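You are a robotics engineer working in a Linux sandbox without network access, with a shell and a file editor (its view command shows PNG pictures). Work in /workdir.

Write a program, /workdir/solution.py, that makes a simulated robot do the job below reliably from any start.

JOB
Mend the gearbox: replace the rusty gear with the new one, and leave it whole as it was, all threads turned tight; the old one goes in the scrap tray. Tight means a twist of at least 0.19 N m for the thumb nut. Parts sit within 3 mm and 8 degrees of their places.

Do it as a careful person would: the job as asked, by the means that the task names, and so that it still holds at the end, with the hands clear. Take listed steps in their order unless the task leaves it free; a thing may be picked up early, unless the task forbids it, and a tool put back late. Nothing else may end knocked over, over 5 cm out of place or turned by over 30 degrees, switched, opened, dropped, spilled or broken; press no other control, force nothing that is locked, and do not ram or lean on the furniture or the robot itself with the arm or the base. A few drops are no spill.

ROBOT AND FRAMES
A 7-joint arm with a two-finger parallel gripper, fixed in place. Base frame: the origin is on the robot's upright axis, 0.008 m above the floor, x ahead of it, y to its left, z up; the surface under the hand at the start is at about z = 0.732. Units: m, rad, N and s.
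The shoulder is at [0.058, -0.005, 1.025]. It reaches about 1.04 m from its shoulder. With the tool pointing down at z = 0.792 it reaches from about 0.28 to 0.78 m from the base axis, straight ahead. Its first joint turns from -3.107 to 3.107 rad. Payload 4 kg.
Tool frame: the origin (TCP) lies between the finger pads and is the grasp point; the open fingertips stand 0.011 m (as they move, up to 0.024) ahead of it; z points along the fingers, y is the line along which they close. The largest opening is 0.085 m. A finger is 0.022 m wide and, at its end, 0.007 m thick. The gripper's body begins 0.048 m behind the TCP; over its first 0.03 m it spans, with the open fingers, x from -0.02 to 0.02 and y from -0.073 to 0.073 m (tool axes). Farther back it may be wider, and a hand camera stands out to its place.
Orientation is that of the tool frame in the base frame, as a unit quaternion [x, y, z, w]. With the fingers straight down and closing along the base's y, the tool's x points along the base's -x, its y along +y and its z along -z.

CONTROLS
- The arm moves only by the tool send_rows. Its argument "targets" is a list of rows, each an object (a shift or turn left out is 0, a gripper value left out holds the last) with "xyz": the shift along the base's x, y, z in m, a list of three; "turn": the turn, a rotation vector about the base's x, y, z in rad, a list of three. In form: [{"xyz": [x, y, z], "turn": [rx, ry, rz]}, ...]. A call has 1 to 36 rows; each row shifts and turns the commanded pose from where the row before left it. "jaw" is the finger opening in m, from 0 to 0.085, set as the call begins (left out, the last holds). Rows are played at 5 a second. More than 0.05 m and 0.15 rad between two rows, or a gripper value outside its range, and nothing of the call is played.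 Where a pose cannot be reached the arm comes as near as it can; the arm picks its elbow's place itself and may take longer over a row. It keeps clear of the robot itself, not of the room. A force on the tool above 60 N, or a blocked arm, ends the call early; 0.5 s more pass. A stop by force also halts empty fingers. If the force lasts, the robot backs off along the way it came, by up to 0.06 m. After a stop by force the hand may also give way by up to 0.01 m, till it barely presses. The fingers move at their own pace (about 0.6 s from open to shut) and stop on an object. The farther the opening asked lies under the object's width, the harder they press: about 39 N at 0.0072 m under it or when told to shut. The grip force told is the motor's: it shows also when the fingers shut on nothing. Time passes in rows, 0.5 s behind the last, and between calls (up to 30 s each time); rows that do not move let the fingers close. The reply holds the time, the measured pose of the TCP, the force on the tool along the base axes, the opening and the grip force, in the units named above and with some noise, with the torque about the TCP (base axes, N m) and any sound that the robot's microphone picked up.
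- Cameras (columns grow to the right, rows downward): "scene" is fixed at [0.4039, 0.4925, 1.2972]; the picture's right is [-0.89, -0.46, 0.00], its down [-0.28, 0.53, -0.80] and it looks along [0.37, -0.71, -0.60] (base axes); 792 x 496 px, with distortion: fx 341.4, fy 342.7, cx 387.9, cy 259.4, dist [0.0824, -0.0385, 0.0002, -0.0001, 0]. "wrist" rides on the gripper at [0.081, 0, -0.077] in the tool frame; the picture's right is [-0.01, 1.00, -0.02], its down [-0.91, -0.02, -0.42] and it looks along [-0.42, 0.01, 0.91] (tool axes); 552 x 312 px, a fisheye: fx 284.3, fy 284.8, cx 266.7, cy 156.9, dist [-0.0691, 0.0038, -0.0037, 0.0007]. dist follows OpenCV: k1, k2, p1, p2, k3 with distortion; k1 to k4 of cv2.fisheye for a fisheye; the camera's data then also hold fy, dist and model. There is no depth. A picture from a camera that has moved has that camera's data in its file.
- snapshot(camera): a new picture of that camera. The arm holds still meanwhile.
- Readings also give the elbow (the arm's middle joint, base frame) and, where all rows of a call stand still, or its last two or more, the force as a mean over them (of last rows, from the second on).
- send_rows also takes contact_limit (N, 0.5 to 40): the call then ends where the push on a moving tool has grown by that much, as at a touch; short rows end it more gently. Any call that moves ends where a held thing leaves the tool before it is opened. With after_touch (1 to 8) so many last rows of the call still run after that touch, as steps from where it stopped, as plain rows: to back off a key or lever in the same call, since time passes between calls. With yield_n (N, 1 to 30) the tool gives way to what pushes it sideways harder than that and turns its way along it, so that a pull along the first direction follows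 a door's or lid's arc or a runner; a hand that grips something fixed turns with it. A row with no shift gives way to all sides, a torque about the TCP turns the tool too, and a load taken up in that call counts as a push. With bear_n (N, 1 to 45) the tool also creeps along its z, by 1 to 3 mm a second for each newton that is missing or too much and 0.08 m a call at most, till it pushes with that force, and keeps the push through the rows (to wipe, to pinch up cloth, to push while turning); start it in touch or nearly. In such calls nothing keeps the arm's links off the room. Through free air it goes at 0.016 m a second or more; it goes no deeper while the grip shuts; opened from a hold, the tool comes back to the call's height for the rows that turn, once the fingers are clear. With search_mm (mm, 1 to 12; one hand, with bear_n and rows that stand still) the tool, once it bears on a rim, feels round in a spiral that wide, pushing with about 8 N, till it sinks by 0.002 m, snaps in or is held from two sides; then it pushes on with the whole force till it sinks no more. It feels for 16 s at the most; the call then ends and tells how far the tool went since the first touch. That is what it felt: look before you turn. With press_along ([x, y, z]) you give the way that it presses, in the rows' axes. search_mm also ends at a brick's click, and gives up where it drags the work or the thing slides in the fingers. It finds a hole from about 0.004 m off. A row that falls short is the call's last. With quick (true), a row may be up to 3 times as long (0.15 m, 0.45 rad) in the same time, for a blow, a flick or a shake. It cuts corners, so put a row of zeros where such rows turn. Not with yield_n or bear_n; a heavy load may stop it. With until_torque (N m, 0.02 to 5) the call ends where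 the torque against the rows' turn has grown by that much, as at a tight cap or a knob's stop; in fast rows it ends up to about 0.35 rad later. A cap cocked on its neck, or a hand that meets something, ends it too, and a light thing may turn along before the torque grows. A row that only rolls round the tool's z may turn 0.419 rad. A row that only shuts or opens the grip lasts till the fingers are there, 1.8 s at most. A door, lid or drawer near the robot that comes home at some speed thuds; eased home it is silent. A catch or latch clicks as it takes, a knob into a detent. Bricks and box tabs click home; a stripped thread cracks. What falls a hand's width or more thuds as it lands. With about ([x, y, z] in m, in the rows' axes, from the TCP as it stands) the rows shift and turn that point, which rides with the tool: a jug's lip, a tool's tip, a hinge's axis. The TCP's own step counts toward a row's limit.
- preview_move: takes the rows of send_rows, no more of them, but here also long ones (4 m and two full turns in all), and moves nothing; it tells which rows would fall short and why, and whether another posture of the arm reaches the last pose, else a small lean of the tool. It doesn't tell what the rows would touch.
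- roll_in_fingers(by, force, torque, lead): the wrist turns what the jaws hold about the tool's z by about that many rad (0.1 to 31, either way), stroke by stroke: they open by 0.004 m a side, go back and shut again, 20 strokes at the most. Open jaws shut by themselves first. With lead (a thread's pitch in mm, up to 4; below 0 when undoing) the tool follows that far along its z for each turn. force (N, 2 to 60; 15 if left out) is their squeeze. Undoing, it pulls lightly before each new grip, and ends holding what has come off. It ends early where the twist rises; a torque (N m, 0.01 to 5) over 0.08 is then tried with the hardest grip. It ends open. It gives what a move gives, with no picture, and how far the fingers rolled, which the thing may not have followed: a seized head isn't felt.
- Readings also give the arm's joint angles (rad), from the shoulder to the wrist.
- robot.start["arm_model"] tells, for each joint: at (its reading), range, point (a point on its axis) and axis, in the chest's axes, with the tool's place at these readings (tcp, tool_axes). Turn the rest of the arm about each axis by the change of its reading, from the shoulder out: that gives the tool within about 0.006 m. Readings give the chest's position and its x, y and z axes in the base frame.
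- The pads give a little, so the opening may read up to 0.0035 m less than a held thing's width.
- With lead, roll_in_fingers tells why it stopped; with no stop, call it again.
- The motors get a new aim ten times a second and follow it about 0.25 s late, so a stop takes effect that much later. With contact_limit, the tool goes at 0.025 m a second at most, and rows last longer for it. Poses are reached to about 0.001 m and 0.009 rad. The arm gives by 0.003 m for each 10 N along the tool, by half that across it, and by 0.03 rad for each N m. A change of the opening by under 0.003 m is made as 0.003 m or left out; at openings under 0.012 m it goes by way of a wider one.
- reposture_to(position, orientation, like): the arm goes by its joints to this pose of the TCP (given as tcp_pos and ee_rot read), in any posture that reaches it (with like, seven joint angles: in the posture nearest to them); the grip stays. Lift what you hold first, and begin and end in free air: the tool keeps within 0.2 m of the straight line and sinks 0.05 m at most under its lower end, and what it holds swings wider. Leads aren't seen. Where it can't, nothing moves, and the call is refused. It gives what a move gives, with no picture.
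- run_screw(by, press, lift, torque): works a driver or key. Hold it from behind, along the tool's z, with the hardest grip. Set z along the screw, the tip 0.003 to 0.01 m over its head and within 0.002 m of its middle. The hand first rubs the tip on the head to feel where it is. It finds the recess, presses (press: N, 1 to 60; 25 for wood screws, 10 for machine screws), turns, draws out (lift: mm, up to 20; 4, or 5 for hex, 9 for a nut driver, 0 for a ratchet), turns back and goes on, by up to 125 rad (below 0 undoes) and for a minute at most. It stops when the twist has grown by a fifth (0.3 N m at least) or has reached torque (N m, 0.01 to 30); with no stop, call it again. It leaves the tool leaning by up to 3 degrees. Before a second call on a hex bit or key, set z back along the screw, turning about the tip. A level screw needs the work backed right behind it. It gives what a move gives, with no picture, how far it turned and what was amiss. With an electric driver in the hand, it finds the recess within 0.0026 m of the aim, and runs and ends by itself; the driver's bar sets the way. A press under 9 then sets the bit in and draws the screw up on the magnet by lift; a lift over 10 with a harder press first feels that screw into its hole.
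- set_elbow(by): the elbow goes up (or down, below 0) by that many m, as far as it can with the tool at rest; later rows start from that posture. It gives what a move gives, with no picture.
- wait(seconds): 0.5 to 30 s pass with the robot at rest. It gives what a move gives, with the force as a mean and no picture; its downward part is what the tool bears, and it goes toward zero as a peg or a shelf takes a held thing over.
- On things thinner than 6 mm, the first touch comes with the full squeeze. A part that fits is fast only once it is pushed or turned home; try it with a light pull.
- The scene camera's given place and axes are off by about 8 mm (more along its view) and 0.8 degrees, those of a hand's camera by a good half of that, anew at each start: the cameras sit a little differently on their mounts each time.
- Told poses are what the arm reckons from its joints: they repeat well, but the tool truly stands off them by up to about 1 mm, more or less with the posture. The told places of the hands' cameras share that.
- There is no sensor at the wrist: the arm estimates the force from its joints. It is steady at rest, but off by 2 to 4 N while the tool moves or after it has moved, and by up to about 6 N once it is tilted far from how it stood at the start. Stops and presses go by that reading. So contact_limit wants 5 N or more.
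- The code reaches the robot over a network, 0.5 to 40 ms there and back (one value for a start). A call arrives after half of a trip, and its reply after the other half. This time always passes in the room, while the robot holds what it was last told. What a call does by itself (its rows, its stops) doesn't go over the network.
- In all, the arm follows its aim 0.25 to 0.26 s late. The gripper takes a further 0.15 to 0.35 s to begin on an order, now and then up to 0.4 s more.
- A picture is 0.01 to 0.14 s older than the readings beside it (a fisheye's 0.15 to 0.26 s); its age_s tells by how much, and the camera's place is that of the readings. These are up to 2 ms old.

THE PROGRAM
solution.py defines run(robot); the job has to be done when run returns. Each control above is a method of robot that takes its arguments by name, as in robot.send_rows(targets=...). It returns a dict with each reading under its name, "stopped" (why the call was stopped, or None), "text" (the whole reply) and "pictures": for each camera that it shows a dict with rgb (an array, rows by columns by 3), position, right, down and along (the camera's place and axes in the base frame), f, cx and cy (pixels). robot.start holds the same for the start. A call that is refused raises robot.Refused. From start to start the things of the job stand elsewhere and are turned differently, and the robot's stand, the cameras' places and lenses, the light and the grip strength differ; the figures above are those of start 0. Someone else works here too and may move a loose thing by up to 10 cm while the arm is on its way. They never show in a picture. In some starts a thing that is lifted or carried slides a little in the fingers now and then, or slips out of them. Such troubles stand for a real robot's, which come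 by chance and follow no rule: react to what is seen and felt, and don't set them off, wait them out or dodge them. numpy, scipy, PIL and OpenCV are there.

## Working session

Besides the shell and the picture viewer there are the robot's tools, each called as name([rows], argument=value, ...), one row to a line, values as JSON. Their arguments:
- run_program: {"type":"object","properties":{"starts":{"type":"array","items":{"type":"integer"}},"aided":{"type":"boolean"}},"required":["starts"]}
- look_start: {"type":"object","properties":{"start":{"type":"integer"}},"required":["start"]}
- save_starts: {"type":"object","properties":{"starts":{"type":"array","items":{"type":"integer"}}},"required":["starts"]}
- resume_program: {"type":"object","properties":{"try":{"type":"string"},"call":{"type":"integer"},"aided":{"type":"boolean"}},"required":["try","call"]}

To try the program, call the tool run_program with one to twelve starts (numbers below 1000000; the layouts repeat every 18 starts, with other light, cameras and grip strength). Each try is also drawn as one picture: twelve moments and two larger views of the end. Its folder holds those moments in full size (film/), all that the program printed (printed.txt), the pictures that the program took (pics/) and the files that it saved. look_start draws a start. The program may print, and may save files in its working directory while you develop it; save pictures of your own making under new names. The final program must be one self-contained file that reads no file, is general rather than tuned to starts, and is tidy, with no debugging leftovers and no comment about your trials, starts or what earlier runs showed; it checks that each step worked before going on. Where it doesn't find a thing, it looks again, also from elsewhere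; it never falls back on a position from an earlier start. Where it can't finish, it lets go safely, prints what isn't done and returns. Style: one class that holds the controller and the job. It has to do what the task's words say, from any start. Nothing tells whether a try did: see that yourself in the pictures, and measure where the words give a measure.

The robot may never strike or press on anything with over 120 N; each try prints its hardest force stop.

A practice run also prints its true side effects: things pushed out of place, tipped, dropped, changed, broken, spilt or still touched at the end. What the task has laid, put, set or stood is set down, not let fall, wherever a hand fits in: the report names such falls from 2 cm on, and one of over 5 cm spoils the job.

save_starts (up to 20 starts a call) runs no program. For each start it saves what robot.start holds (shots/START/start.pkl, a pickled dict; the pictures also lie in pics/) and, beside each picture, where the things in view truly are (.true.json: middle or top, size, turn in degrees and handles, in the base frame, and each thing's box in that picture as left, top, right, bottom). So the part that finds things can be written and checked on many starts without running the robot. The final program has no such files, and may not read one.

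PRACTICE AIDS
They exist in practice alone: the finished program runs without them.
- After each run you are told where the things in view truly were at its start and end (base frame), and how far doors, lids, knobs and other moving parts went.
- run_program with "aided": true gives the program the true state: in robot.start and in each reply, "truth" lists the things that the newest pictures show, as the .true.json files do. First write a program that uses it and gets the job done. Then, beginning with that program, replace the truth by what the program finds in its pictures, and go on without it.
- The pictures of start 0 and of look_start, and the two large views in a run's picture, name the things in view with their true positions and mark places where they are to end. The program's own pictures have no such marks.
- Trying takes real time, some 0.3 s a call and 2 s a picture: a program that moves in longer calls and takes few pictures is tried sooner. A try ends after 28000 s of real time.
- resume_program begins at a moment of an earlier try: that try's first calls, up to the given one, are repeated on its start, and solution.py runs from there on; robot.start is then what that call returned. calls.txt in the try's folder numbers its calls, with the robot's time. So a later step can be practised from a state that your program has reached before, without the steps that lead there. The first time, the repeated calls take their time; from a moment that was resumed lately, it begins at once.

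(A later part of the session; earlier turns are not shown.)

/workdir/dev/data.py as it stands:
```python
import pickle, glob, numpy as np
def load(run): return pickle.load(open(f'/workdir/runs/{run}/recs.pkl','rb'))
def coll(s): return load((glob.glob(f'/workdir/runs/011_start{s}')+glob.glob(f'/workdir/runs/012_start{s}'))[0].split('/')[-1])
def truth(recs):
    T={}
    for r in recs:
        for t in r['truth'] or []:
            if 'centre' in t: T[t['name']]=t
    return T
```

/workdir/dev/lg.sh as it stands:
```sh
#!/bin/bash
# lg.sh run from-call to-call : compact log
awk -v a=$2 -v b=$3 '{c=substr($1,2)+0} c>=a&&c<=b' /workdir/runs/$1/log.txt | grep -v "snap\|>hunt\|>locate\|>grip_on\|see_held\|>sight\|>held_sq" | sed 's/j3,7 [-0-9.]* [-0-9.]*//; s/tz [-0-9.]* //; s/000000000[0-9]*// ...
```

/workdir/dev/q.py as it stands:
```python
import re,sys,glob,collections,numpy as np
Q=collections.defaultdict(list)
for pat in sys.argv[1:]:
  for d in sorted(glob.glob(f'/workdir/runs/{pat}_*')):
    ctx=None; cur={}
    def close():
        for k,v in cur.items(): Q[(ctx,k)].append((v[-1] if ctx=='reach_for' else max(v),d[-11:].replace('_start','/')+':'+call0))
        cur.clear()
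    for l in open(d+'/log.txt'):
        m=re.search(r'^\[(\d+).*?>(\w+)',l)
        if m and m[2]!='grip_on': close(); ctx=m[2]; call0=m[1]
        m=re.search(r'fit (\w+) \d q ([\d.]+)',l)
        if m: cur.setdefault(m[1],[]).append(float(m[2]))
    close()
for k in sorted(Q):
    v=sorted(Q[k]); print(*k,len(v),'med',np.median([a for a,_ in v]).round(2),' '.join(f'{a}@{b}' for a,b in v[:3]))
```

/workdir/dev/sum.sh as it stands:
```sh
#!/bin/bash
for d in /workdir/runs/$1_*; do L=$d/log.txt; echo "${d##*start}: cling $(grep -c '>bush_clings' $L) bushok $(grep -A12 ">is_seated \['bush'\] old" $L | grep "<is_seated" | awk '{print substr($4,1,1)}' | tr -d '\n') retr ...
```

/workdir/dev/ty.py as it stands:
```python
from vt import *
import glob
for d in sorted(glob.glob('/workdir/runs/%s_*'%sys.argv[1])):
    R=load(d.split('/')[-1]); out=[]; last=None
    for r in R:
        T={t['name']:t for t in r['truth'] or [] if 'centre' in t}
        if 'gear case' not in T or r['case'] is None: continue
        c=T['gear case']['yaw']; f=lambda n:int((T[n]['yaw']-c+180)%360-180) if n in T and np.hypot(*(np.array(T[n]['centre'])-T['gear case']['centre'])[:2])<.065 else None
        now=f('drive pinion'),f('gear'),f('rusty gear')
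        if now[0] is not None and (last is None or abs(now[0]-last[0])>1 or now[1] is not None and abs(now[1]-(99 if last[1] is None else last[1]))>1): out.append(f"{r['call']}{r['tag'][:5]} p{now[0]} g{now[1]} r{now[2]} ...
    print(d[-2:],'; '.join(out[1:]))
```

```bash
cd /workdir; sed -n 700,728p runs/034_start53/log.txt | cut -c1-420; echo; sed -n 858,873p runs/034_start53/log.txt | cut -c1-420; echo; sed -n 995,1008p runs/034_start53/log.txt | cut -c1-420; grep -n "case \[" runs/034_start53/log.txt
```

```text
[257 662]    send 14 {'jaw': 0.0} p [626.0, 39.2, 822.9] aimerr [-0.3, 0.8, 1.0] f [-5.9, 2.2, 0.9] tz 0.29 w 0.0252 j3,7 1.107 -1.663 
[258 668]    send 14 {'jaw': 0.036000000000000004} p [626.9, 38.0, 823.2] aimerr [0.6, -0.4, 0.3] f [0.6, -0.6, 0.2] tz -0.04 w 0.0363 j3,7 -1.15 1.642 
[259 669]    send 1 {} p [626.7, 38.5, 822.9] aimerr [0.4, 0.1, -0.0] f [-1.5, 0.7, -1.1] tz -0.02 w 0.0363 j3,7 -1.147 1.642 
[259 669]   >nut_height ['first nut'] 
[260 669]   snap 64
[260 669]      fit SHUT 1 q 0.94 d [0.7, 0.1, 0.3, 0.0, 0.0, 0.1] at [690.3, 43.0, 748.1]
[260 669]      fit NUT 1 q 0.87 d [-0.1, 0.0, -0.8, -0.0, -0.0, 0.0] at [626.4, 38.5, 795.5]
[260 669]    height 1.56
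[261 671]    send 5 {} p [626.6, 38.7, 822.0] aimerr [0.2, 0.2, -0.5] f [-1.1, 0.3, -0.2] tz -0.01 w 0.0363 j3,7 -1.145 1.642 
[262 676]    send 14 {'jaw': 0.0} p [626.2, 39.5, 820.9] aimerr [-0.2, 1.0, -0.1] f [-4.7, 0.9, 0.0] tz 0.04 w 0.0252 j3,7 1.026 -1.703 
[263 682]    send 14 {'jaw': 0.036000000000000004} p [627.0, 38.0, 821.7] aimerr [0.6, -0.5, -0.3] f [-0.7, -1.3, -1.0] tz 0.14 w 0.0359 j3,7 -0.981 1.721 
[264 682]    send 1 {} p [626.8, 38.4, 821.6] aimerr [0.4, -0.1, -0.4] f [-0.3, -1.1, -1.1] tz 0.16 w 0.0359 j3,7 -0.979 1.717 
[264 682]   >nut_height ['first nut'] 
[265 682]   snap 65
[265 682]      fit SHUT 1 q 0.91 d [0.7, -0.1, 0.5, 0.0, 0.0, 0.1] at [690.2, 42.8, 748.3]
[265 682]      fit NUT 1 q 0.9 d [-0.1, 0.0, -0.8, -0.0, -0.0, 0.0] at [626.3, 38.4, 794.9]
[265 682]    height 0.79
[266 684]    send 5 {} p [626.8, 38.4, 821.6] aimerr [0.5, 0.0, -0.3] f [-0.3, -1.2, -1.1] tz 0.17 w 0.0359 j3,7 -0.979 1.717 
[267 689]    send 20 {} p [626.5, 38.9, 821.9] aimerr [0.2, 0.5, -0.0] f [-1.3, 0.1, -0.7] tz 0.13 w 0.0359 j3,7 -0.475 -0.307 
[268 732]    roll 0 {'by': 16, 'lead': 1.0, 'torque': 0.35} p [625.7, 39.1, 819.3] aimerr [-0.6, 0.6, -2.6] f [-0.2, -0.5, 0.1] tz 0.02 w 0.0392 j3,7 0.005 -0.955 fingers rolled: 8.029 strokes: 5 stopped: the twist at the wrist rose to the torque asked for
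[269 733]    send 1 {'jaw': 0.044199999999999996} p [625.7, 39.1, 819.3] aimerr [0.0, 0.0, 0.0] f [-0.2, -0.5, 0.1] tz 0.02 w 0.044 j3,7 0.005 -0.955 
[270 734]    send 6 {} p [625.2, 39.0, 849.6] aimerr [-0.5, -0.1, 0.3] f [-0.3, -1.6, -2.6] tz -0.03 w 0.044 j3,7 0.007 -0.955 
[270 734]   >nut_height ['first nut'] 
[271 734]   snap 66
[271 734]      fit SHUT 1 q 0.93 d [0.2, -0.1, 0.0, 0.0, 0.0, 0.1] at [689.9, 43.2, 747.8]
[271 734]      fit NUT 1 q 0.99 d [-0.0, -0.0, 1.6, 0.0, -0.0, -0.0] at [626.0, 38.6, 795.2]
[271 734]    height 1.56
[271 734]    <screw_down False
[271 734]    <put_on False

[345 963]   snap 80
[345 963]      fit SHUT 1 q 0.96 d [0.1, 0.2, 0.4, 0.0, -0.0, 0.0] at [690.2, 42.6, 748.2]
[345 963]      fit NUT 1 q 0.91 d [-0.1, 0.0, -0.7, -0.0, -0.0, 0.0] at [626.3, 38.1, 794.9]
[345 963]    height 0.89
[346 965]    send 5 {} p [626.8, 38.1, 822.1] aimerr [0.5, -0.0, 0.2] f [-1.4, -1.5, 0.1] tz -0.01 w 0.0363 j3,7 -1.072 1.676 
[347 970]    send 20 {} p [626.5, 38.5, 822.2] aimerr [0.2, 0.4, 0.3] f [-0.8, -0.7, 0.1] tz 0.11 w 0.0363 j3,7 -0.602 -0.377 
[348 1012]    roll 0 {'by': 16, 'lead': 1.0, 'torque': 0.35} p [625.7, 38.6, 821.2] aimerr [-0.6, 0.4, -0.7] f [-1.6, -0.8, -1.1] tz 0.15 w 0.0385 j3,7 -0.068 -0.852 fingers rolled: 8.029 strokes: 5 stopped: the twist at the wrist rose to the torque asked for
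[349 1013]    send 1 {'jaw': 0.0435} p [625.7, 38.6, 821.2] aimerr [0.0, 0.0, 0.0] f [-1.6, -0.8, -1.2] tz 0.13 w 0.0433 j3,7 -0.068 -0.852 
[350 1014]    send 6 {} p [625.9, 39.1, 851.3] aimerr [0.2, 0.5, 0.1] f [-0.3, -1.1, -1.5] tz -0.04 w 0.0433 j3,7 -0.068 -0.85 
[350 1014]   >nut_height ['first nut'] 
[351 1014]   snap 81
[351 1014]      fit SHUT 1 q 0.92 d [-0.6, -0.0, 0.1, -0.0, 0.0, 0.1] at [689.6, 43.0, 747.9]
[351 1014]      fit NUT 1 q 1.0 d [-0.0, 0.1, 1.5, -0.0, -0.0, -0.0] at [625.8, 38.4, 795.2]
[351 1014]    height 1.52
[351 1014]    <screw_down False
[351 1014]    <put_on False

[419 1230]      fit NUT 1 q 0.87 d [-0.1, 0.1, -0.9, -0.0, -0.0, 0.0] at [625.7, 37.4, 794.8]
[419 1230]    height 1.47
[420 1232]    send 5 {} p [626.7, 37.1, 822.1] aimerr [1.0, -0.3, 0.3] f [-1.0, -0.5, 0.3] tz -0.03 w 0.0363 j3,7 -1.075 1.676 
[421 1236]    send 20 {} p [626.7, 36.5, 822.7] aimerr [1.0, -0.9, 0.9] f [0.4, -0.6, -0.6] tz -0.05 w 0.0363 j3,7 -0.609 -0.375 
[422 1303]    roll 0 {'by': 16, 'lead': 1.0, 'torque': 0.35} p [625.1, 38.0, 821.5] aimerr [-1.6, 1.5, -1.2] f [-1.5, -0.8, 0.4] tz -0.01 w 0.0385 j3,7 -0.084 -0.436 fingers rolled: 12.758 strokes: 7 stopped: the twist at the wrist rose to the torque asked for
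[423 1304]    send 1 {'jaw': 0.0435} p [625.1, 38.0, 821.5] aimerr [0.0, 0.0, 0.0] f [-1.4, -0.8, 0.5] tz -0.02 w 0.0433 j3,7 -0.084 -0.436 
[424 1306]    send 6 {} p [625.6, 38.3, 851.4] aimerr [0.5, 0.3, -0.1] f [-1.6, 0.4, -0.8] tz 0.11 w 0.0433 j3,7 -0.086 -0.433 
[424 1306]   >nut_height ['first nut'] 
[425 1306]   snap 95
[425 1306]      fit SHUT 1 q 0.91 d [-0.5, -0.4, -0.0, 0.0, 0.0, 0.2] at [689.7, 42.5, 747.8]
[425 1306]      fit NUT 1 q 0.92 d [-0.1, 0.2, 1.4, -0.0, -0.0, -0.0] at [625.9, 37.8, 795.0]
[425 1306]    height 1.37
[425 1306]    <screw_down True
[425 1306]    <put_on True
15:[13 21] >find_case [] 
28:[25 55]    case [689.4, 43.5, 747.8] -47.3 mount [-1.3, 2.0, -4.0, -0.2, 0.1, 0.1] [([0.69, 0.044, 0.779], [0.748, 0.809], -48.0)]
422:[166 466] >follow_case [] 
730:[272 736] >follow_case [] 
875:[352 1016] >follow_case [] 
```

```bash
cd /workdir; sed -n 783,821p runs/034_start61/log.txt | cut -c1-260; cat dev/k.py
```

```text
[283 748]    <pick True
[283 748]  >held_square [] second nut
[283 748]    <held_square True
[283 748]  >insert [] second nut
[284 749]    send 18 {} p [493.0, -4.0, 845.3] aimerr [-168.7, 82.0, 4.5] f [-2.7, 0.0, 2.7] tz 0.05 w 0.0 j3,7 -0.173 -0.12 stopped in row 6: the held thing left the tool; the commanded pose is now the measured one
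[284 749] !insert InterruptedError('the second nut slipped out of the fingers')
[284 749] !put_on InterruptedError('the second nut slipped out of the fingers')
[285 751]    send 6 {} p [492.7, -3.9, 875.5] aimerr [-0.3, 0.1, 0.2] f [-4.0, 0.9, -0.6] tz -0.17 w 0.0 j3,7 -0.182 -0.108 
[285 751] >follow_case [] 
[286 754]    send 11 {'jaw': 0.085} p [610.5, -47.6, 934.7] aimerr [0.1, -0.1, -1.0] f [-3.2, -0.2, 0.3] tz -0.05 w 0.0848 j3,7 0.115 -0.941 
[287 754]   snap 69
[288 758]    send 18 {'jaw': 0.085} p [610.8, -46.9, 935.2] aimerr [0.4, 0.6, -0.5] f [-2.6, -1.0, 0.4] tz 0.03 w 0.0848 j3,7 -0.356 0.826 
[289 758]   snap 70
[289 758]      fit SHUT 2 q 0.92 d [-0.0, -0.3, 0.0, -0.0, -0.0, -0.0] at [610.1, -47.5, 745.7]
[289 758]      fit SHUT 2 q 0.92 d [-0.0, -0.3, 0.0, -0.0, -0.0, -0.0] at [610.1, -47.5, 745.7]
[289 758]      fit SHUT 2 q 0.45 d [-0.2, -0.8, 0.0, -0.0, 0.0, -0.1] at [609.6, -32.3, 745.7]
[289 758] >put_on ['second nut'] 
[289 758]  >pick ['second nut'] 
[289 758]   >locate ['second nut'] 
[290 761]    send 10 {'jaw': 0.085} p [492.9, -4.1, 895.9] aimerr [-0.1, -0.0, 0.2] f [-1.6, -0.7, 0.8] tz -0.01 w 0.0848 j3,7 -0.166 -0.093 
[291 761]   snap 71
[291 761]    >hunt ['second nut'] 
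[292 766]    send 18 {} p [493.2, -3.8, 906.2] aimerr [0.2, 0.3, 0.5] f [-0.4, -1.1, -0.3] tz -0.1 w 0.0848 j3,7 0.354 -1.81 
[293 766]   snap 72
[294 772]    send 32 {} p [492.9, -4.0, 906.0] aimerr [-0.1, 0.1, 0.3] f [-2.7, -1.7, 1.1] tz 0.04 w 0.0848 j3,7 -0.661 1.634 
[295 772]   snap 73
[295 772]    HUNT second nut 0.86 [525.0, 1.3, 754.1] tilt 180 [([0.559, -0.009, 0.8], 0), ([0.481, 0.002, 0.782], 0)]
[295 772]   >reach_for ['second nut'] 
[295 772]    >grip_on ['second nut'] 
[295 772]    PLAN second nut 36 roll -0.0 tilt 0.36 pinch [-6.0, -0.0, -21.5]
[296 783]    send 24 {'jaw': 0.036000000000000004} p [526.7, 0.8, 802.5] aimerr [-0.3, -0.6, 0.7] f [-1.4, 0.1, 1.7] tz 0.09 w 0.0364 j3,7 -0.096 -0.054 
[297 783]   snap 74
[297 783]      fit NUT 4 q 0.86 d [0.0, 0.2, -0.0, 1.1, -0.1, -0.0] at [525.0, 1.1, 762.1]
[297 783]      fit NUT 1 q 0.3 d [-0.1, 0.1, -0.0, 0.0, -0.0, 0.0] at [524.8, 1.0, 762.1]
[298 784]    send 5 {} p [527.1, 1.3, 794.5] aimerr [0.3, 0.5, 0.7] f [-2.3, 0.3, 2.3] tz -0.02 w 0.0364 j3,7 -0.103 -0.04 
[299 787]    send 10 {'contact_limit': 6} p [526.0, -0.7, 779.6] aimerr [-0.8, -1.5, 5.8] f [-0.7, -1.8, 3.2] tz 0.03 w 0.0364 j3,7 -0.099 -0.044 stopped in row 10: TOUCH
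[300 788]    send 5 {} p [527.3, 0.7, 802.3] aimerr [0.5, -0.1, 0.5] f [-2.0, 1.0, 2.2] tz -0.1 w 0.0364 j3,7 -0.105 -0.033 
[300 788]    <pick False
[300 788]    <put_on False
from vt import *
ims=[]
for a in sys.argv[1:]:
    run,*idx=a.split(':'); R=load(run)
    for i in idx: ims.append(np.asarray(R[int(i)]['pic']['rgb']).astype(np.uint8))
sheet(ims,3)
```

```bash
cd /workdir/dev; python3 k.py 034_start61:69:70:71:72:73:74; cd ..; for d in runs/033_* runs/034_*; do grep -B1 '<screw_down' $d/log.txt | grep height | awk '{printf "%s ", $4}'; echo -n "| "; done; echo; cat dev/vt.py | head -40
```

```text
0.58 0.23 | 0.78 -0.07 | 0.5 -0.61 | 0.67 -0.48 | 1.04 -0.39 | 0.38 -0.32 | -0.2 -0.51 | 1.1 -0.48 | -1.12 -0.94 | 0.47 -0.77 | 0.75 0.09 | -0.25 1.24 | 1.56 1.52 1.37 -0.74 | 1.08 -0.14 | 0.46 -0.59 | 1.4 0.75 | 0.72 0.1 | -0.84 0.56 | 0.64 0.11 | 0.09 0.56 | 0.63 | 0.27 0.65 | 0.39 -0.13 | 0.55 0.71 | 
import sys,time; sys.path.insert(0,'/workdir/dev'); sys.path.insert(0,'/workdir/src')
from data import *; from vision import *
def hand_of(r):
    h=frame(r['tcp_pos']); h[:3,:3]=Rotation.from_quat(r['ee_rot']).as_matrix()@np.diag([-1,1,-1]); return h
def view(r): return make_view(r['pic'],hand_of(r),r['grip_width'])
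def tpose(t): return frame([*t['centre'][:2],t['foot_top_z'][0]],math.radians(t['yaw']))
def err(a,b): o=offset(a,b); return np.r_[o[:3]*1e3,np.degrees(o[3:])].round(1).tolist()
def draw(v,mount,items,scale=2,mask=False):
    rgb=v.rgb*(0.5+0.5*clear_pixels(v,mount)[...,None])+(1-clear_pixels(v,mount)[...,None])*[0,0.15,0] if mask else v.rgb
    im=cv2.resize((rgb*255).astype(np.uint8),None,fx=scale,fy=scale,interpolation=cv2.INTER_CUBIC)
    for part,pose,*o in items:
        s=visible(part,v,mount,pose,o[0] if o else ())
        if not s.any(): continue
        m=match(part,v,mount,pose,s,2)
        for q,h in zip(project(v,mount,placed(pose,part.points[s])),m.hits): cv2.circle(im,tuple(np.round(((q+.5)*scale-.5)*16).astype(int).tolist()),16,(0,255,255) if h else (255,0,0),-1,cv2.LINE_AA,4)
    return im
def sheet(ims,cols,f='/workdir/pics/a.png'):
    ims=list(ims)+[ims[0]*0]*(-len(ims)%cols); cv2.imwrite(f,np.vstack([np.hstack(ims[i:i+cols]) for i in range(0,len(ims),cols)])[...,::-1])
```

View /workdir/pics/a.png

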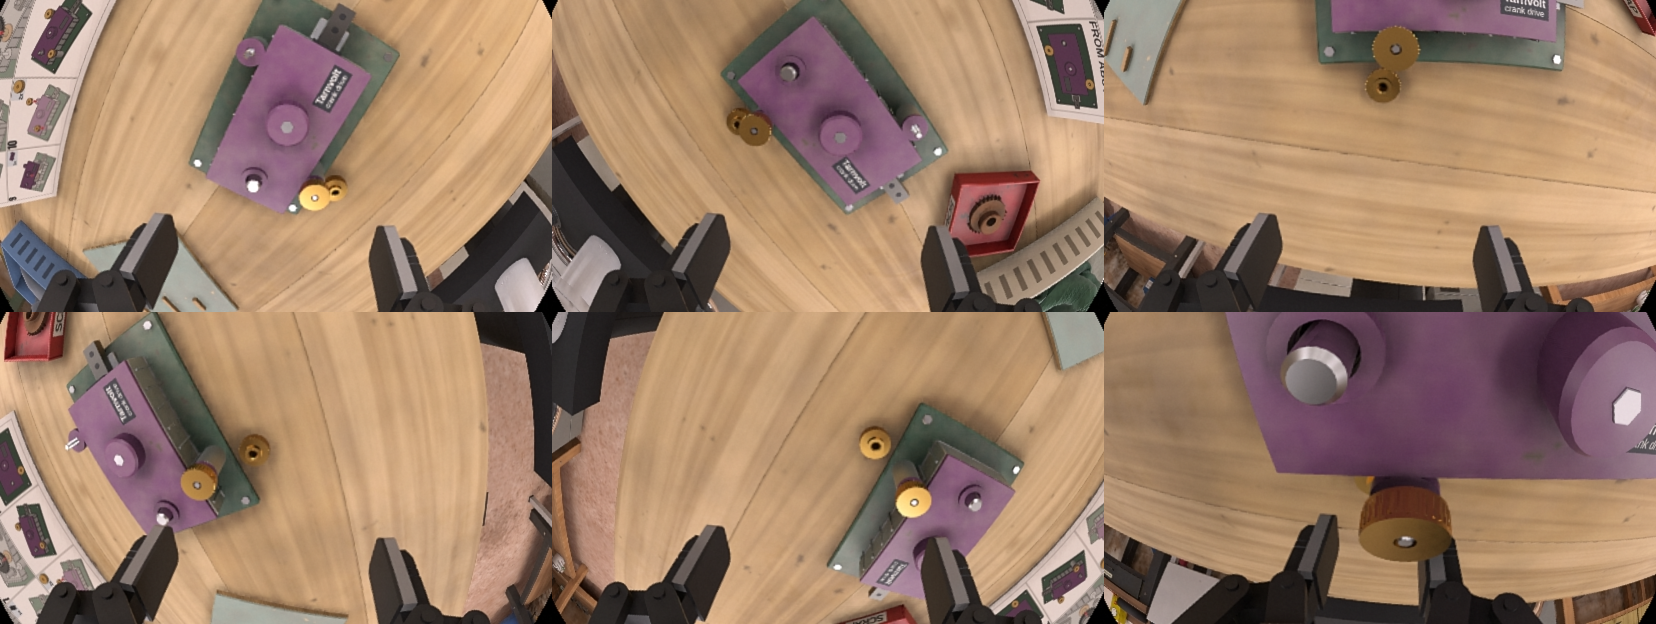

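```bash
cd /workdir; dev/sum.sh 033; for s in 56 58 59 61 62 63 64; do echo "== $s"; awk '/>insert/{n=$0} /search_mm/{print n; print substr($0,1,330)}' runs/034_start$s/log.txt; done; cd dev; python3 ty.py 034; python3 q.py 034
```

```text
41: cling 5 bushok T retry 3 hunt 2 notsq 3 search 0 mesh 0 liftF 0 seatF 0 tight T T 
42: cling 6 bushok T retry 0 hunt 0 notsq 0 search 1 mesh 0 liftF 0 seatF 0 tight T T 
43: cling 3 bushok T retry 1 hunt 0 notsq 1 search 1 mesh 1 liftF 0 seatF 0 tight T T 
44: cling 3 bushok FT retry 1 hunt 0 notsq 1 search 1 mesh 0 liftF 0 seatF 1 tight T T 
45: cling 5 bushok T retry 2 hunt 4 notsq 1 search 1 mesh 1 liftF 0 seatF 0 tight T T 
46: cling 7 bushok T retry 0 hunt 0 notsq 0 search 1 mesh 1 liftF 0 seatF 0 tight T T 
47: cling 2 bushok T retry 1 hunt 0 notsq 1 search 1 mesh 0 liftF 0 seatF 0 tight T T 
48: cling 5 bushok T retry 1 hunt 0 notsq 1 search 2 mesh 0 liftF 1 seatF 0 tight T T 
49: cling 7 bushok T retry 1 hunt 0 notsq 1 search 3 mesh 0 liftF 1 seatF 0 tight T T 
50: cling 2 bushok T retry 2 hunt 1 notsq 1 search 0 mesh 1 liftF 0 seatF 0 tight T T 
51: cling 3 bushok T retry 1 hunt 0 notsq 1 search 0 mesh 1 liftF 1 seatF 0 tight T T 
52: cling 3 bushok T retry 1 hunt 0 notsq 1 search 0 mesh 0 liftF 0 seatF 0 tight T T 
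== 56
[179 515]  >insert [] new gear
[187 538]    send 3 {'bear_n': 8, 'search_mm': 3} p [687.2, 124.5, 782.3] aimerr [-0.7, 0.6, -16.8] f [1.0, 0.0, -1.7] tz 0.19 w 0.03 j3,7 -0.398 1.669 the tool went since the first touch: [-0.001, -0.0003, 0.0001] stopped in row 3: it sank and bears again, or is held from two sides; the commanded pose is now the measured one
== 58
[151 422]  >insert [] new gear
[158 441]    send 3 {'bear_n': 8, 'search_mm': 3} p [465.8, 326.1, 803.6] aimerr [-0.1, 0.9, -6.2] f [0.4, -0.4, 1.8] tz -0.08 w 0.03 j3,7 -0.379 0.963 the tool went since the first touch: [-0.0003, 0.0014, -0.0063] stopped in row 3: it sank and bears again, or is held from two sides; the commanded pose is now the measured one
[208 553]  >insert [] first nut
[213 569]    send 3 {'bear_n': 8, 'search_mm': 3} p [409.4, 331.3, 818.3] aimerr [-1.5, -0.4, -7.8] f [-1.0, -0.4, 1.7] tz -0.08 w 0.0253 j3,7 -0.133 -0.112 the tool went since the first touch: [-0.0003, -0.0003, -0.0005] stopped in row 3: it sank and bears again, or is held from two sides; the commanded pose is now the measured
== 59
[176 491]  >insert [] new gear
[183 509]    send 3 {'bear_n': 8, 'search_mm': 3} p [620.2, 270.9, 811.8] aimerr [-1.1, 0.1, -0.6] f [2.8, 0.0, -2.1] tz -0.07 w 0.0301 j3,7 -0.147 1.763 the tool went since the first touch: [-0.0011, 0.0006, -0.0007] stopped in row 3: it sank and bears again, or is held from two sides; the commanded pose is now the measured one
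== 61
[180 497]  >insert [] new gear
[187 512]    send 3 {'bear_n': 8, 'search_mm': 3} p [610.3, -33.1, 796.5] aimerr [0.2, 0.7, -14.7] f [-1.4, -0.4, 2.0] tz 0.09 w 0.03 j3,7 -0.372 1.398 the tool went since the first touch: [-0.0004, 0.0008, -0.014] stopped in row 3: it sank and bears again, or is held from two sides; the commanded pose is now the measured one
== 62
[221 595]  >insert [] new gear
[228 608]    send 3 {'bear_n': 8, 'search_mm': 3} p [670.0, 24.6, 791.6] aimerr [0.9, 0.5, -20.0] f [1.5, -0.2, -1.1] tz 0.01 w 0.0301 j3,7 -0.22 0.52 the tool went since the first touch: [0.0004, 0.0008, -0.0119] stopped in row 3: it sank and bears again, or is held from two sides; the commanded pose is now the measured one
== 63
[208 543]  >insert [] cover
[213 568]    send 3 {'bear_n': 8, 'search_mm': 3} p [606.8, 46.6, 808.0] aimerr [-1.3, -0.6, -17.9] f [0.3, 2.2, 7.7] tz 0.05 w 0.0333 j3,7 -0.161 2.281 the tool went since the first touch: [-0.0014, -0.0005, -0.0011]
== 64
[159 428]  >insert [] new gear
[166 444]    send 3 {'bear_n': 8, 'search_mm': 3} p [554.2, 111.9, 803.5] aimerr [0.4, -0.2, -7.3] f [0.5, 0.0, 2.5] tz -0.13 w 0.0299 j3,7 -0.389 1.03 the tool went since the first touch: [-0.0001, 0.0003, -0.0069] stopped in row 3: it sank and bears again, or is held from two sides; the commanded pose is now the measured one
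[159 428]  >insert [] new gear
[172 459]    send 3 {'bear_n': 8, 'search_mm': 3} p [554.3, 114.7, 797.9] aimerr [0.2, 2.4, -5.6] f [1.1, -0.8, 2.7] tz -0.07 w 0.0299 j3,7 -0.375 1.007 the tool went since the first touch: [0.0, 0.0022, -0.0056] stopped in row 3: it sank and bears again, or is held from two sides; the commanded pose is now the measured one
53 180inser p0 g0
54 157inser p0 g-1; 166put_o p7 g-1; 245nut_h p5 g0
55 160inser p0 g-2; 183inser p0 g0
56 182inser p0 g0
57 165inser p0 g-1
58 153inser p0 g0; 164put_o p5 g0
59 178inser p0 g0; 192inser p4 g0
60 159inser p0 g0
61 182inser p0 g-1
62 200inser p0 g0; 223inser p0 g4; 225inser p0 g0
63 153inser p-1 g-1; 183put_o p7 g-1
64 161inser p0 g0; 177inser p5 g0
follow_case OPEN 8 med 0.93 0.91@034/63:160 0.92@034/55:169 0.92@034/56:167
follow_case SHUT 13 med 0.92 0.89@034/53:352 0.9@034/53:272 0.9@034/62:85
held_square OPEN 67 med 0.91 0.82@034/63:210 0.84@034/58:195 0.85@034/64:194
held_square SHUT 25 med 0.85 0.56@034/54:259 0.63@034/64:276 0.64@034/57:266
is_seated BUSH 24 med 0.96 0.71@034/58:143 0.74@034/59:149 0.87@034/53:141
is_seated COVER 12 med 0.93 0.88@034/58:200 0.89@034/54:198 0.89@034/62:264
is_seated GEAR 12 med 0.84 0.8@034/58:164 0.81@034/55:190 0.81@034/63:183
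is_seated OPEN 60 med 0.9 0.79@034/55:150 0.79@034/55:150 0.8@034/56:135
is_seated ROD 12 med 0.94 0.89@034/54:183 0.89@034/55:207 0.9@034/63:200
is_seated SHUT 12 med 0.9 0.81@034/58:200 0.88@034/54:198 0.89@034/63:217
is_seated WASHER 12 med 0.94 0.78@034/60:149 0.8@034/55:150 0.84@034/62:171
nut_height NUT 198 med 0.86 0.38@034/54:238 0.44@034/54:223 0.46@034/54:213
nut_height SHUT 198 med 0.8 0.56@034/55:247 0.56@034/58:222 0.57@034/58:227
reach_for COVER 24 med 0.92 0.88@034/63:94 0.89@034/54:94 0.9@034/62:115
reach_for GEAR 20 med 0.9 0.65@034/54:149 0.8@034/55:175 0.82@034/59:170
reach_for NUT 61 med 0.96 0.3@034/61:295 0.3@034/61:327 0.3@034/61:375
reach_for OPEN 24 med 0.89 0.84@034/63:108 0.85@034/64:121 0.86@034/62:128
reach_for ROD 24 med 0.92 0.72@034/55:192 0.79@034/62:234 0.83@034/55:111
reach_for RUSTY 12 med 0.79 0.65@034/63:121 0.75@034/56:119 0.75@034/58:117
reach_for SHUT 38 med 0.91 0.63@034/57:29 0.67@034/53:282 0.67@034/63:29
see_held COVER 24 med 0.92 0.89@034/64:209 0.9@034/54:103 0.9@034/54:193
see_held GEAR 42 med 0.9 0.68@034/55:164 0.69@034/59:159 0.72@034/62:181
see_held NUT 50 med 1.0 0.9@034/62:331 0.92@034/55:284 0.92@034/59:299
see_held ROD 36 med 0.94 0.71@034/55:200 0.75@034/55:202 0.79@034/62:242
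see_held RUSTY 64 med 0.79 0.65@034/54:128 0.68@034/58:133 0.69@034/61:139
sight COVER 24 med 0.94 0.89@034/63:108 0.9@034/58:104 0.91@034/60:106
sight GEAR 32 med 0.98 0.91@034/55:30 0.92@034/55:152 0.92@034/57:156
sight NUT 49 med 0.98 0.78@034/54:247 0.87@034/58:90 0.89@034/54:200
sight ROD 24 med 0.92 0.83@034/55:124 0.83@034/62:141 0.85@034/57:174
sight RUSTY 13 med 0.87 0.81@034/55:148 0.82@034/63:141 0.83@034/59:147
sight TRAY 39 med 0.97 0.84@034/59:141 0.86@034/58:133 0.87@034/58:135
```

```bash
cd /workdir; dev/lg.sh 034_start59 176 201 150; echo; dev/lg.sh 034_start64 159 184 150; echo; dev/lg.sh 034_start63 208 217 150; for s in 55 63 64; do grep -B3 '<lift False' runs/034_start$s/log.txt | cut -c1-200; done
```

```text
176 send 11 {'cl': 9} p [501.8,109.4,801.0] e [0.0,-0.4,-0.1] f [-0.1,2.1,-3.6] w 0.0301 
176 <lift True
176 <pick True
176 <held_square True
176 >insert [] new gear
177 send 18 p [621.7,270.3,840.0] e [0.5,-0.8,-0.7] f [0.5,1.4,0.3] w 0.0301 
178 fit GEAR 1 q 0.71 d [-1.6,-0.2,0.6,-1.6,3.7,1.4] at [622.7,268.4,801.9]
178 in hand [-0.6,-0.3,2.6,0.0,-0.1,0.6]
178 <held_square True
178 fit OPEN 1 q 0.92 d [-0.2,-0.6,0.1,0.0,0.0,-0.0] at [629.5,260.3,741.9]
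179 send 6 p [621.6,270.2,817.8] e [0.5,-0.5,0.1] f [3.1,1.6,-0.2] w 0.0301 
180 fit GEAR 1 q 0.78 d [-1.2,-0.0,0.5,-1.9,2.8,1.8] at [621.9,269.1,780.1]
180 in hand [-0.7,-0.3,2.6,0.0,-0.2,0.6]
180 <held_square True
180 fit OPEN 1 q 0.94 d [-0.2,-0.4,0.1,-0.0,-0.0,0.0] at [629.6,260.5,741.9]
181 send 5 p [621.6,270.2,817.9] e [0.3,-0.6,0.2] f [3.1,1.6,-0.1] w 0.0301 
182 send 12 {'cl': 6} p [621.2,270.1,812.4] e [-0.1,-0.7,22.7] f [-0.1,0.3,1.2] w 0.0301 stopped in row 4: TOUCH
183 send 3 {'bear_n': 8,'search_mm': 3} p [620.2,270.9,811.8] e [-1.1,0.1,-0.6] f [2.8,0.0,-2.1] w 0.0301 the tool went since the first touch: [-0.001
184 send 11 {'cl': 6} p [620.4,271.3,811.5] e [0.2,0.4,21.8] f [1.7,-0.6,-0.8] w 0.0301 stopped in row 3: TOUCH
185 send 5 p [620.2,270.9,817.7] e [0.0,0.0,-0.0] f [1.6,1.1,-3.9] w 0.0301 
186 fit GEAR 1 q 0.73 d [0.1,-0.2,-0.1,-2.4,0.7,2.8] at [621.2,270.4,779.8]
186 in hand [-0.5,-0.3,2.7,0.0,-0.3,0.7]
186 <held_square True
186 fit OPEN 1 q 0.91 d [-0.1,-0.7,-0.1,-0.0,0.0,-0.0] at [629.4,260.3,741.7]
187 send 5 p [620.5,271.1,817.6] e [-0.4,0.4,0.1] f [0.2,0.5,-0.6] w 0.0301 
188 send 12 {'cl': 6} p [621.0,270.5,797.7] e [0.1,-0.2,8.2] f [0.1,1.4,3.0] w 0.0301 stopped in row 10: TOUCH
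189 send 33 {'bear_n': 4} p [621.0,270.4,797.5] e [0.1,-0.3,-0.2] f [0.1,1.2,2.5] w 0.0301 
190 send 6 {'cl': 6} p [620.8,270.3,797.5] e [-0.2,-0.1,8.0] f [0.5,1.0,2.5] w 0.0301 stopped in row 5: TOUCH
191 send 8 p [620.5,270.4,817.4] e [-0.5,0.0,-0.1] f [0.7,1.0,-1.9] w 0.0301 
192 fit GEAR 1 q 0.7 d [-0.7,0.0,0.3,-2.1,2.3,1.7] at [621.3,269.0,779.6]
192 in hand [-0.3,-0.2,2.7,0.1,-0.4,0.2]
192 <held_square True
192 fit OPEN 1 q 0.94 d [-0.0,-0.7,0.2,-0.0,-0.0,-0.0] at [629.5,260.1,742.0]
193 send 5 p [620.6,270.5,817.5] e [-0.2,-0.2,-0.3] f [-0.4,0.5,-1.5] w 0.0301 
194 send 12 {'cl': 6} p [621.2,271.0,797.6] e [0.4,0.3,7.8] f [0.9,0.6,2.1] w 0.0301 stopped in row 9: TOUCH
195 send 33 {'bear_n': 4} p [621.2,271.0,797.4] e [0.4,0.3,-0.2] f [-0.1,1.5,1.2] w 0.0301 
196 send 6 {'cl': 6} p [621.0,270.7,797.4] e [-0.2,-0.3,7.6] f [0.1,1.0,1.7] w 0.0301 stopped in row 5: TOUCH
197 send 8 p [620.4,270.8,817.4] e [-0.8,-0.2,-0.4] f [1.7,-0.4,-2.3] w 0.0301 
198 fit GEAR 1 q 0.74 d [-1.7,0.9,2.0,0.9,0.1,-1.5] at [620.2,272.0,781.6]
198 in hand [-0.7,0.0,2.7,0.1,-0.5,0.4]
198 <held_square True
198 fit OPEN 1 q 0.94 d [-0.4,-0.4,-0.0,-0.0,-0.0,-0.0] at [629.5,260.6,741.8]
199 send 5 p [620.8,270.4,817.2] e [-0.1,-0.4,-0.3] f [-0.4,-0.4,-1.5] w 0.0301 
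200 send 12 {'cl': 6} p [621.3,270.7,797.3] e [0.4,-0.1,7.8] f [0.8,0.5,2.5] w 0.0301 stopped in row 10: TOUCH
201 send 33 {'bear_n': 4} p [620.9,270.7,793.2] e [0.0,-0.1,-4.1] f [1.3,2.0,3.5] w 0.0301 

159 send 11 {'cl': 9} p [592.7,325.0,808.6] e [-0.4,-0.2,0.1] f [1.1,-0.8,-0.2] w 0.0299 
159 <lift True
159 <pick True
159 <held_square True
159 >insert [] new gear
160 send 34 p [554.2,111.2,838.0] e [0.3,-0.4,0.2] f [2.2,-0.7,-0.6] w 0.0299 
161 fit GEAR 1 q 0.64 d [-2.7,-0.4,2.4,-0.4,5.6,1.3] at [553.7,110.8,801.3]
161 in hand [0.2,-0.2,2.5,-0.0,0.0,0.7]
161 <held_square True
161 fit OPEN 1 q 0.88 d [-0.6,-0.0,0.1,-0.0,0.0,-0.0] at [553.7,97.8,738.9]
162 send 6 p [554.1,111.5,814.2] e [0.0,-0.5,-0.7] f [0.2,-1.4,-0.5] w 0.0299 
163 fit GEAR 1 q 0.67 d [-2.8,0.2,1.5,-0.0,6.1,-0.0] at [554.1,111.4,778.1]
163 in hand [0.5,0.1,2.6,-0.0,-0.0,0.1]
163 <held_square True
163 fit OPEN 1 q 0.87 d [-0.4,-0.1,-0.3,-0.0,-0.0,-0.0] at [553.6,97.6,738.5]
164 send 5 p [554.0,111.5,814.2] e [0.2,-0.6,-0.2] f [-0.1,-1.0,-0.9] w 0.0299 
165 send 12 {'cl': 6} p [554.1,111.4,810.8] e [0.3,-0.7,24.4] f [-0.2,-1.0,1.7] w 0.0299 stopped in row 3: TOUCH
166 send 3 {'bear_n': 8,'search_mm': 3} p [554.2,111.9,803.5] e [0.4,-0.2,-7.3] f [0.5,0.0,2.5] w 0.0299 the tool went since the first touch: [-0.0001
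167 send 9 {'cl': 6} p [554.2,111.9,803.5] e [0.0,0.0,17.1] f [0.9,-0.2,2.3] w 0.0299 stopped in row 3: TOUCH
168 send 6 p [554.1,112.1,814.6] e [-0.1,0.2,0.2] f [2.0,-1.6,-1.6] w 0.0299 
169 fit GEAR 1 q 0.64 d [-3.4,-0.2,1.9,-0.4,6.4,0.1] at [554.1,113.3,779.4]
169 in hand [0.8,-0.1,2.7,-0.0,0.0,0.4]
169 <held_square True
169 fit OPEN 1 q 0.9 d [-0.2,0.1,0.2,-0.0,-0.0,-0.0] at [553.9,97.4,739.0]
170 send 5 p [554.0,112.1,814.4] e [-0.1,-0.2,-0.4] f [2.1,-1.6,-1.7] w 0.0299 
171 send 12 {'cl': 6} p [554.1,112.1,803.5] e [-0.0,-0.2,16.7] f [0.6,-3.0,1.1] w 0.0299 stopped in row 5: TOUCH
172 send 3 {'bear_n': 8,'search_mm': 3} p [554.3,114.7,797.9] e [0.2,2.4,-5.6] f [1.1,-0.8,2.7] w 0.0299 the tool went since the first touch: [0.0,0.0
173 send 8 {'cl': 6} p [554.3,114.5,797.8] e [0.0,-0.2,11.0] f [0.6,-1.0,2.6] w 0.0299 stopped in row 4: TOUCH
174 send 33 {'bear_n': 4} p [554.7,114.2,792.7] e [0.4,-0.5,-5.1] f [0.4,0.7,1.5] w 0.0299 
175 send 4 {'cl': 6} p [554.5,114.5,790.9] e [-0.2,0.3,4.1] f [1.5,0.1,2.5] w 0.0299 stopped in row 4: TOUCH
176 send 8 p [554.2,114.3,814.2] e [-0.5,0.1,-0.6] f [2.0,-1.7,-0.2] w 0.0299 
177 fit GEAR 1 q 0.62 d [0.6,-0.6,-0.3,-0.3,0.7,5.5] at [553.5,115.6,780.0]
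177 in hand [0.9,-0.0,2.8,-0.0,-0.1,0.8]
177 <held_square True
177 fit OPEN 1 q 0.87 d [-0.5,-0.2,0.2,0.0,-0.0,-0.0] at [553.5,97.7,739.0]
178 send 5 p [553.6,112.8,814.3] e [-0.1,0.2,-0.4] f [0.6,-0.1,-1.0] w 0.0299 
179 send 12 {'cl': 6} p [552.9,113.1,790.6] e [-0.8,0.5,3.9] f [3.2,0.1,0.3] w 0.0299 stopped in row 12: TOUCH
179 <insert True
180 send 1 {'jaw': 0.038} p [552.9,113.1,790.6] e [-0.8,0.5,0.0] f [3.3,0.2,0.2] w 0.0384 
181 send 6 p [554.0,112.9,820.8] e [0.3,0.3,0.2] f [1.7,1.3,0.1] w 0.0384 
182 >is_seated ['new gear'] 
182 fit GEAR 1 q 0.84 d [0.0,-0.7,0.7,0.0,-1.3,-12.2] at [553.4,117.4,758.7]
182 <is_seated True
182 <put_on True
182 >put_on ['rod'] 
182 >pick ['rod'] 
182 PLAN rod 44 roll 1.33 tilt 0.0 pinch [0.0,-0.0,-21.0]
183 send 12 {'jaw': 0.085} p [498.5,-78.0,888.8] e [-0.2,-0.2,0.3] f [-0.4,-0.9,1.4] w 0.0853 
184 fit ROD 1 q 0.89 d [1.9,-0.9,-1.5,-5.3,-8.6,0.1] at [498.3,-78.8,736.0]
184 <sight True
184 >reach_for ['rod'] 
184 PLAN rod 44 roll 1.33 tilt 0.0 pinch [-0.0,0.0,-21.0]

208 send 11 {'cl': 9} p [438.3,167.7,795.3] e [0.5,0.2,0.6] f [-1.9,-0.4,-1.6] w 0.0333 
208 <lift True
208 <pick True
208 <held_square True
208 >insert [] cover
209 send 18 p [607.2,46.9,834.7] e [0.3,-0.2,0.2] f [0.6,1.7,0.1] w 0.0333 
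210 fit COVER 1 q 0.93 d [-0.1,-0.7,-0.7,0.0,0.1,-0.1] at [602.8,49.1,804.0]
210 in hand [0.2,-0.7,-0.2,-0.0,0.0,-0.1]
210 <held_square True
210 fit OPEN 1 q 0.82 d [0.8,0.1,-1.4,0.0,-0.0,-0.1] at [603.8,49.5,734.1]
211 send 5 p [608.7,47.6,830.4] e [0.6,0.4,0.1] f [0.6,0.7,0.2] w 0.0333 
212 send 11 {'cl': 6} p [608.5,46.7,825.9] e [0.4,-0.5,20.6] f [-2.3,1.9,-0.3] w 0.0333 stopped in row 3: TOUCH
213 send 3 {'bear_n': 8,'search_mm': 3} p [606.8,46.6,808.0] e [-1.3,-0.6,-17.9] f [0.3,2.2,7.7] w 0.0333 the tool went since the first touch: [-0.001
214 send 2 {'cl': 6} p [606.2,46.2,807.9] e [-0.6,-0.4,2.6] f [1.0,1.9,1.3] w 0.0333 stopped in row 2: TOUCH
214 <insert True
215 send 1 {'jaw': 0.048} p [604.8,45.7,808.1] e [-2.0,-0.9,0.2] f [1.2,0.8,1.5] w 0.0483 
216 send 6 p [605.2,45.7,837.9] e [-1.6,-0.9,0.0] f [-0.5,1.8,-1.0] w 0.0483 
217 >is_seated ['cover'] 
217 fit COVER 1 q 0.93 d [-0.0,-0.2,-0.0,0.2,0.1,-0.0] at [602.2,48.7,778.6]
217 <is_seated True
217 <put_on True
217 >put_on ['first nut'] 
217 >pick ['first nut'] 
[50 158]    >lift [] first nut
[51 159]    send 12 {'contact_limit': 6} p [670.2, 120.9, 819.8] aimerr [-0.1, 0.4, -16.7] f [-1.9, 1.3, -1.4] tz 0.01 w 0.0252 j3,7 -1.037 1.805 stopped in row 5: TOUCH
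[52 160]    send 2 {} p [670.2, 120.9, 819.8] aimerr [-0.1, 0.4, -0.7] f [-2.2, 3.5, -2.4] tz -0.01 w 0.0252 j3,7 -1.035 1.799 
[52 160]    <lift False
--
[85 292]    >lift [] second nut
[86 293]    send 12 {'contact_limit': 6} p [650.5, -6.0, 826.5] aimerr [0.2, -0.1, -10.5] f [-4.9, 0.3, 0.8] tz 0.01 w 0.0259 j3,7 -1.152 1.714 stopped in row 6: TOUCH
[87 295]    send 4 {} p [650.6, -5.8, 820.2] aimerr [0.3, 0.1, -0.8] f [-4.2, 3.4, -1.1] tz 0.05 w 0.0259 j3,7 -1.14 1.7 
[87 295]    <lift False
[82 279]    >lift [] second nut
[83 280]    send 12 {'contact_limit': 6} p [665.1, 66.0, 814.9] aimerr [-0.6, 0.3, -16.3] f [-1.8, 2.9, 0.9] tz -0.2 w 0.0253 j3,7 -0.983 1.791 stopped in row 5: TOUCH
[84 281]    send 2 {} p [665.1, 66.0, 814.9] aimerr [-0.6, 0.3, -0.3] f [-1.0, 2.6, 1.0] tz -0.18 w 0.0253 j3,7 -0.983 1.792 
[84 281]    <lift False
[49 149]    >lift [] first nut
[50 151]    send 12 {'contact_limit': 6} p [504.7, 138.6, 818.1] aimerr [0.4, 0.0, -16.0] f [-0.1, -1.7, -0.8] tz -0.08 w 0.0258 j3,7 -1.154 1.454 stopped in row 4: TOUCH
[51 152]    send 2 {} p [504.7, 138.6, 818.1] aimerr [0.4, 0.0, -0.0] f [0.0, -1.1, -0.8] tz -0.07 w 0.0258 j3,7 -1.154 1.454 
[51 152]    <lift False
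--
[82 263]    >lift [] second nut
[83 264]    send 12 {'contact_limit': 6} p [602.5, 57.8, 818.2] aimerr [-0.5, 0.7, -16.1] f [1.8, 2.8, 0.1] tz -0.12 w 0.0252 j3,7 -1.098 1.632 stopped in row 5: TOUCH
[84 265]    send 2 {} p [602.6, 57.8, 818.2] aimerr [-0.4, 0.7, -0.1] f [1.7, 2.9, -0.5] tz -0.08 w 0.0252 j3,7 -1.098 1.632 
[84 265]    <lift False
```

```bash
cd /workdir; cat > dev/gi.py <<'EOF'
import re,sys,glob,math,numpy as np
name=sys.argv[2] if len(sys.argv)>2 else 'new gear'
for d in sorted(glob.glob('/workdir/runs/%s_*'%sys.argv[1])):
    try: L=open(d+'/log.txt').read().split('\n')
    except: continue
    yaw=[float(re.search(r'\] (-?[\d.]+) mount',l)[1]) for l in L if '   case [' in l][0]
    i=[k for k,l in enumerate(L) if '>insert [] '+name in l]
    if not i: continue
    i=i[-1]; j=next(k for k in range(i,len(L)) if '<insert' in L[k] or '!insert' in L[k])
    ih=None; first=None
    for l in L[i:j]:
        if 'in hand' in l and first is None: ih=eval(l[l.index('hand')+5:])
        if 'contact_limit' in l:
            p=np.array(eval(re.search(r' p (\[.*?\])',l)[1])); e=np.array(eval(re.search(r'aimerr (\[.*?\])',l)[1])); f=np.array(eval(re.search(r' f (\[.*?\])',l)[1])); j7=float(re.search(r'j3,7 \S+ (\S+)',l)[1])
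            if first is None: first=(p,e)
    if first is None: continue
    c,s=math.cos(math.radians(yaw)),math.sin(math.radians(yaw)); R=np.array([[c,s],[-s,c]])
    goal=first[0]-first[1]
    print(d[-2:],'yaw',yaw,'inhand',ih[:3],'firstgap',round(first[1][2]-2,1),'first err',(R@first[1][:2]).round(1),'final-goal',(R@(p-goal)[:2]).round(1),'F',(R@f[:2]).round(1),'gap',round(e[2]-2,1))
EOF
python3 dev/gi.py 033; echo; python3 dev/gi.py 034; for s in 55 62; do grep -B2 '<held_square False' runs/034_start$s/log.txt | cut -c1-150; done
```

```text
41 yaw -49.8 inhand [-0.7, 0.2, 0.9] firstgap 0.6 first err [0.  0.4] final-goal [0.  0.4] F [0.2 0.4] gap 0.6
42 yaw -84.7 inhand [0.3, 0.0, 0.9] firstgap -0.3 first err [0.2 0.5] final-goal [0.2 0.5] F [ 0.7 -0.2] gap -0.3
43 yaw -88.2 inhand [-0.5, -0.9, 1.4] firstgap 20.1 first err [0.3 0.9] final-goal [-0.3 -0.1] F [ 0.2 -2.2] gap -0.1
44 yaw -137.3 inhand [-0.6, -0.1, 0.4] firstgap -0.7 first err [0.8 0.2] final-goal [0.8 0.2] F [ 2.4 -2.6] gap -0.7
45 yaw -37.1 inhand [-0.6, -0.2, 0.6] firstgap 15.5 first err [0.2 0.3] final-goal [0.3 0.7] F [ 0.6 -1.1] gap -0.6
46 yaw -91.0 inhand [1.3, 0.1, -0.8] firstgap 13.9 first err [0.8 0.8] final-goal [1.5 0. ] F [-0.9  0.7] gap -1.6
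47 yaw -104.0 inhand [-0.3, 0.4, 1.7] firstgap -0.5 first err [-0.2 -0.4] final-goal [-0.2 -0.4] F [-0.7 -0.4] gap -0.5
48 yaw -144.4 inhand [0.1, 0.4, 1.9] firstgap 12.6 first err [-1.   0.2] final-goal [-0.4 -0.2] F [ 1.  -0.2] gap 0.6
49 yaw -131.9 inhand [-0.7, 0.3, 2.3] firstgap 21.6 first err [-1.1 -0.3] final-goal [-3.   1.1] F [-0.9 -1.7] gap 1.5
50 yaw -155.6 inhand [0.1, 0.4, 1.7] firstgap 9.1 first err [-0.2 -0.1] final-goal [0.1 0.2] F [1.8 1.1] gap 0.2
51 yaw -106.4 inhand [-0.2, -0.1, 1.3] firstgap 11.1 first err [-0.   0.7] final-goal [-0.4  1.2] F [-1.3 -2.7] gap -0.9
52 yaw -100.1 inhand [0.6, 0.3, 2.0] firstgap 0.5 first err [-0.1 -0. ] final-goal [-0.1 -0. ] F [ 0.5 -1.1] gap 0.5

53 yaw -47.3 inhand [0.9, -0.2, 1.8] firstgap 0.1 first err [ 0.8 -0. ] final-goal [ 0.8 -0. ] F [ 0.5 -1. ] gap 0.1
54 yaw -94.8 inhand [-0.8, -0.1, 0.6] firstgap 11.0 first err [0.1 0. ] final-goal [-0.   0.1] F [ 0.8 -1.5] gap -0.9
55 yaw -150.3 inhand [-0.4, 0.4, 1.4] firstgap -0.6 first err [-0.1 -0. ] final-goal [-0.1 -0. ] F [ 0.8 -0.4] gap -0.6
56 yaw -61.5 inhand [-0.4, 0.3, 2.8] firstgap 18.1 first err [-0.7  0.7] final-goal [-0.9 -0.3] F [0.7 0.2] gap 1.3
57 yaw -54.2 inhand [0.7, -0.1, 2.6] firstgap 1.2 first err [-0.3  0.1] final-goal [-0.3  0.1] F [ 0.1 -0.8] gap 1.2
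58 yaw -70.2 inhand [1.2, 0.0, 1.0] firstgap 17.8 first err [ 0.2 -0.1] final-goal [-0.8  0.5] F [ 0.5 -0.8] gap -0.5
59 yaw -50.1 inhand [-0.7, -0.3, 2.6] firstgap 20.7 first err [ 0.5 -0.5] final-goal [-0.  -0.4] F [-1.   0.2] gap 1.6
60 yaw -84.9 inhand [1.0, -0.1, 1.6] firstgap 11.7 first err [-0.1  0.3] final-goal [0.  0.2] F [ 2.1 -0.4] gap -0.4
61 yaw -88.1 inhand [-0.1, 0.2, 2.2] firstgap 15.0 first err [0.1 0.6] final-goal [-0.7  0.2] F [ 0.4 -2.5] gap 0.3
62 yaw -137.2 inhand [-1.0, 0.3, 2.6] firstgap 21.3 first err [-0.5  0.1] final-goal [-1.1  0.2] F [ 0.6 -0. ] gap 1.3
63 yaw -36.5 inhand [-0.8, -0.9, 1.6] firstgap 11.1 first err [0.6 0.4] final-goal [0.5 0.5] F [-1.7  0.9] gap 1.6
64 yaw -91.0 inhand [0.5, 0.1, 2.6] firstgap 22.4 first err [0.7 0.3] final-goal [-1.  -0.9] F [-0.2  3.2] gap 1.9
[162 456]    <see_held True
[162 456]   >held_square [] new gear
[162 456]    <held_square False
--
[282 750]    <pick True
[282 750]  >held_square [] second nut
[282 750]    <held_square False
[179 501]    <pick True
[179 501]  >held_square [] new gear
[179 501]    <held_square False
--
[202 554]    <see_held True
[202 554]   >held_square [] new gear
[202 554]    <held_square False
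```

```bash
cd /workdir; for d in runs/02* runs/03*; do [ -f $d/log.txt ] && grep -B1 -A1 "'bear_n': 4" $d/log.txt | grep contact_limit | sed 's/.*aimerr \[[^,]*, [^,]*, \([^]]*\)\].*/\1/' | paste -sd' ' | grep . | sed "s|^|${d#runs/}: |"; done | paste -sd';' | fold -w 200
```

```text
021_start11: 13.4 13.3;021_start9: 10.1 2.3;027_start15: 11.8 1.2;027_start27: 12.2 1.1;033_start43: 7.2 1.9;033_start45: 7.8 1.4;033_start46: 8.1 0.4;033_start50: 11.1 2.2;033_start51: 13.1 1.1;034_s
tart54: 13.0 1.1;034_start58: 13.5 1.5;034_start59: 8.2 8.0 7.8 7.6 7.8 3.6;034_start60: 13.7 1.6;034_start63: 13.1 3.6;034_start64: 11.0 4.1
```

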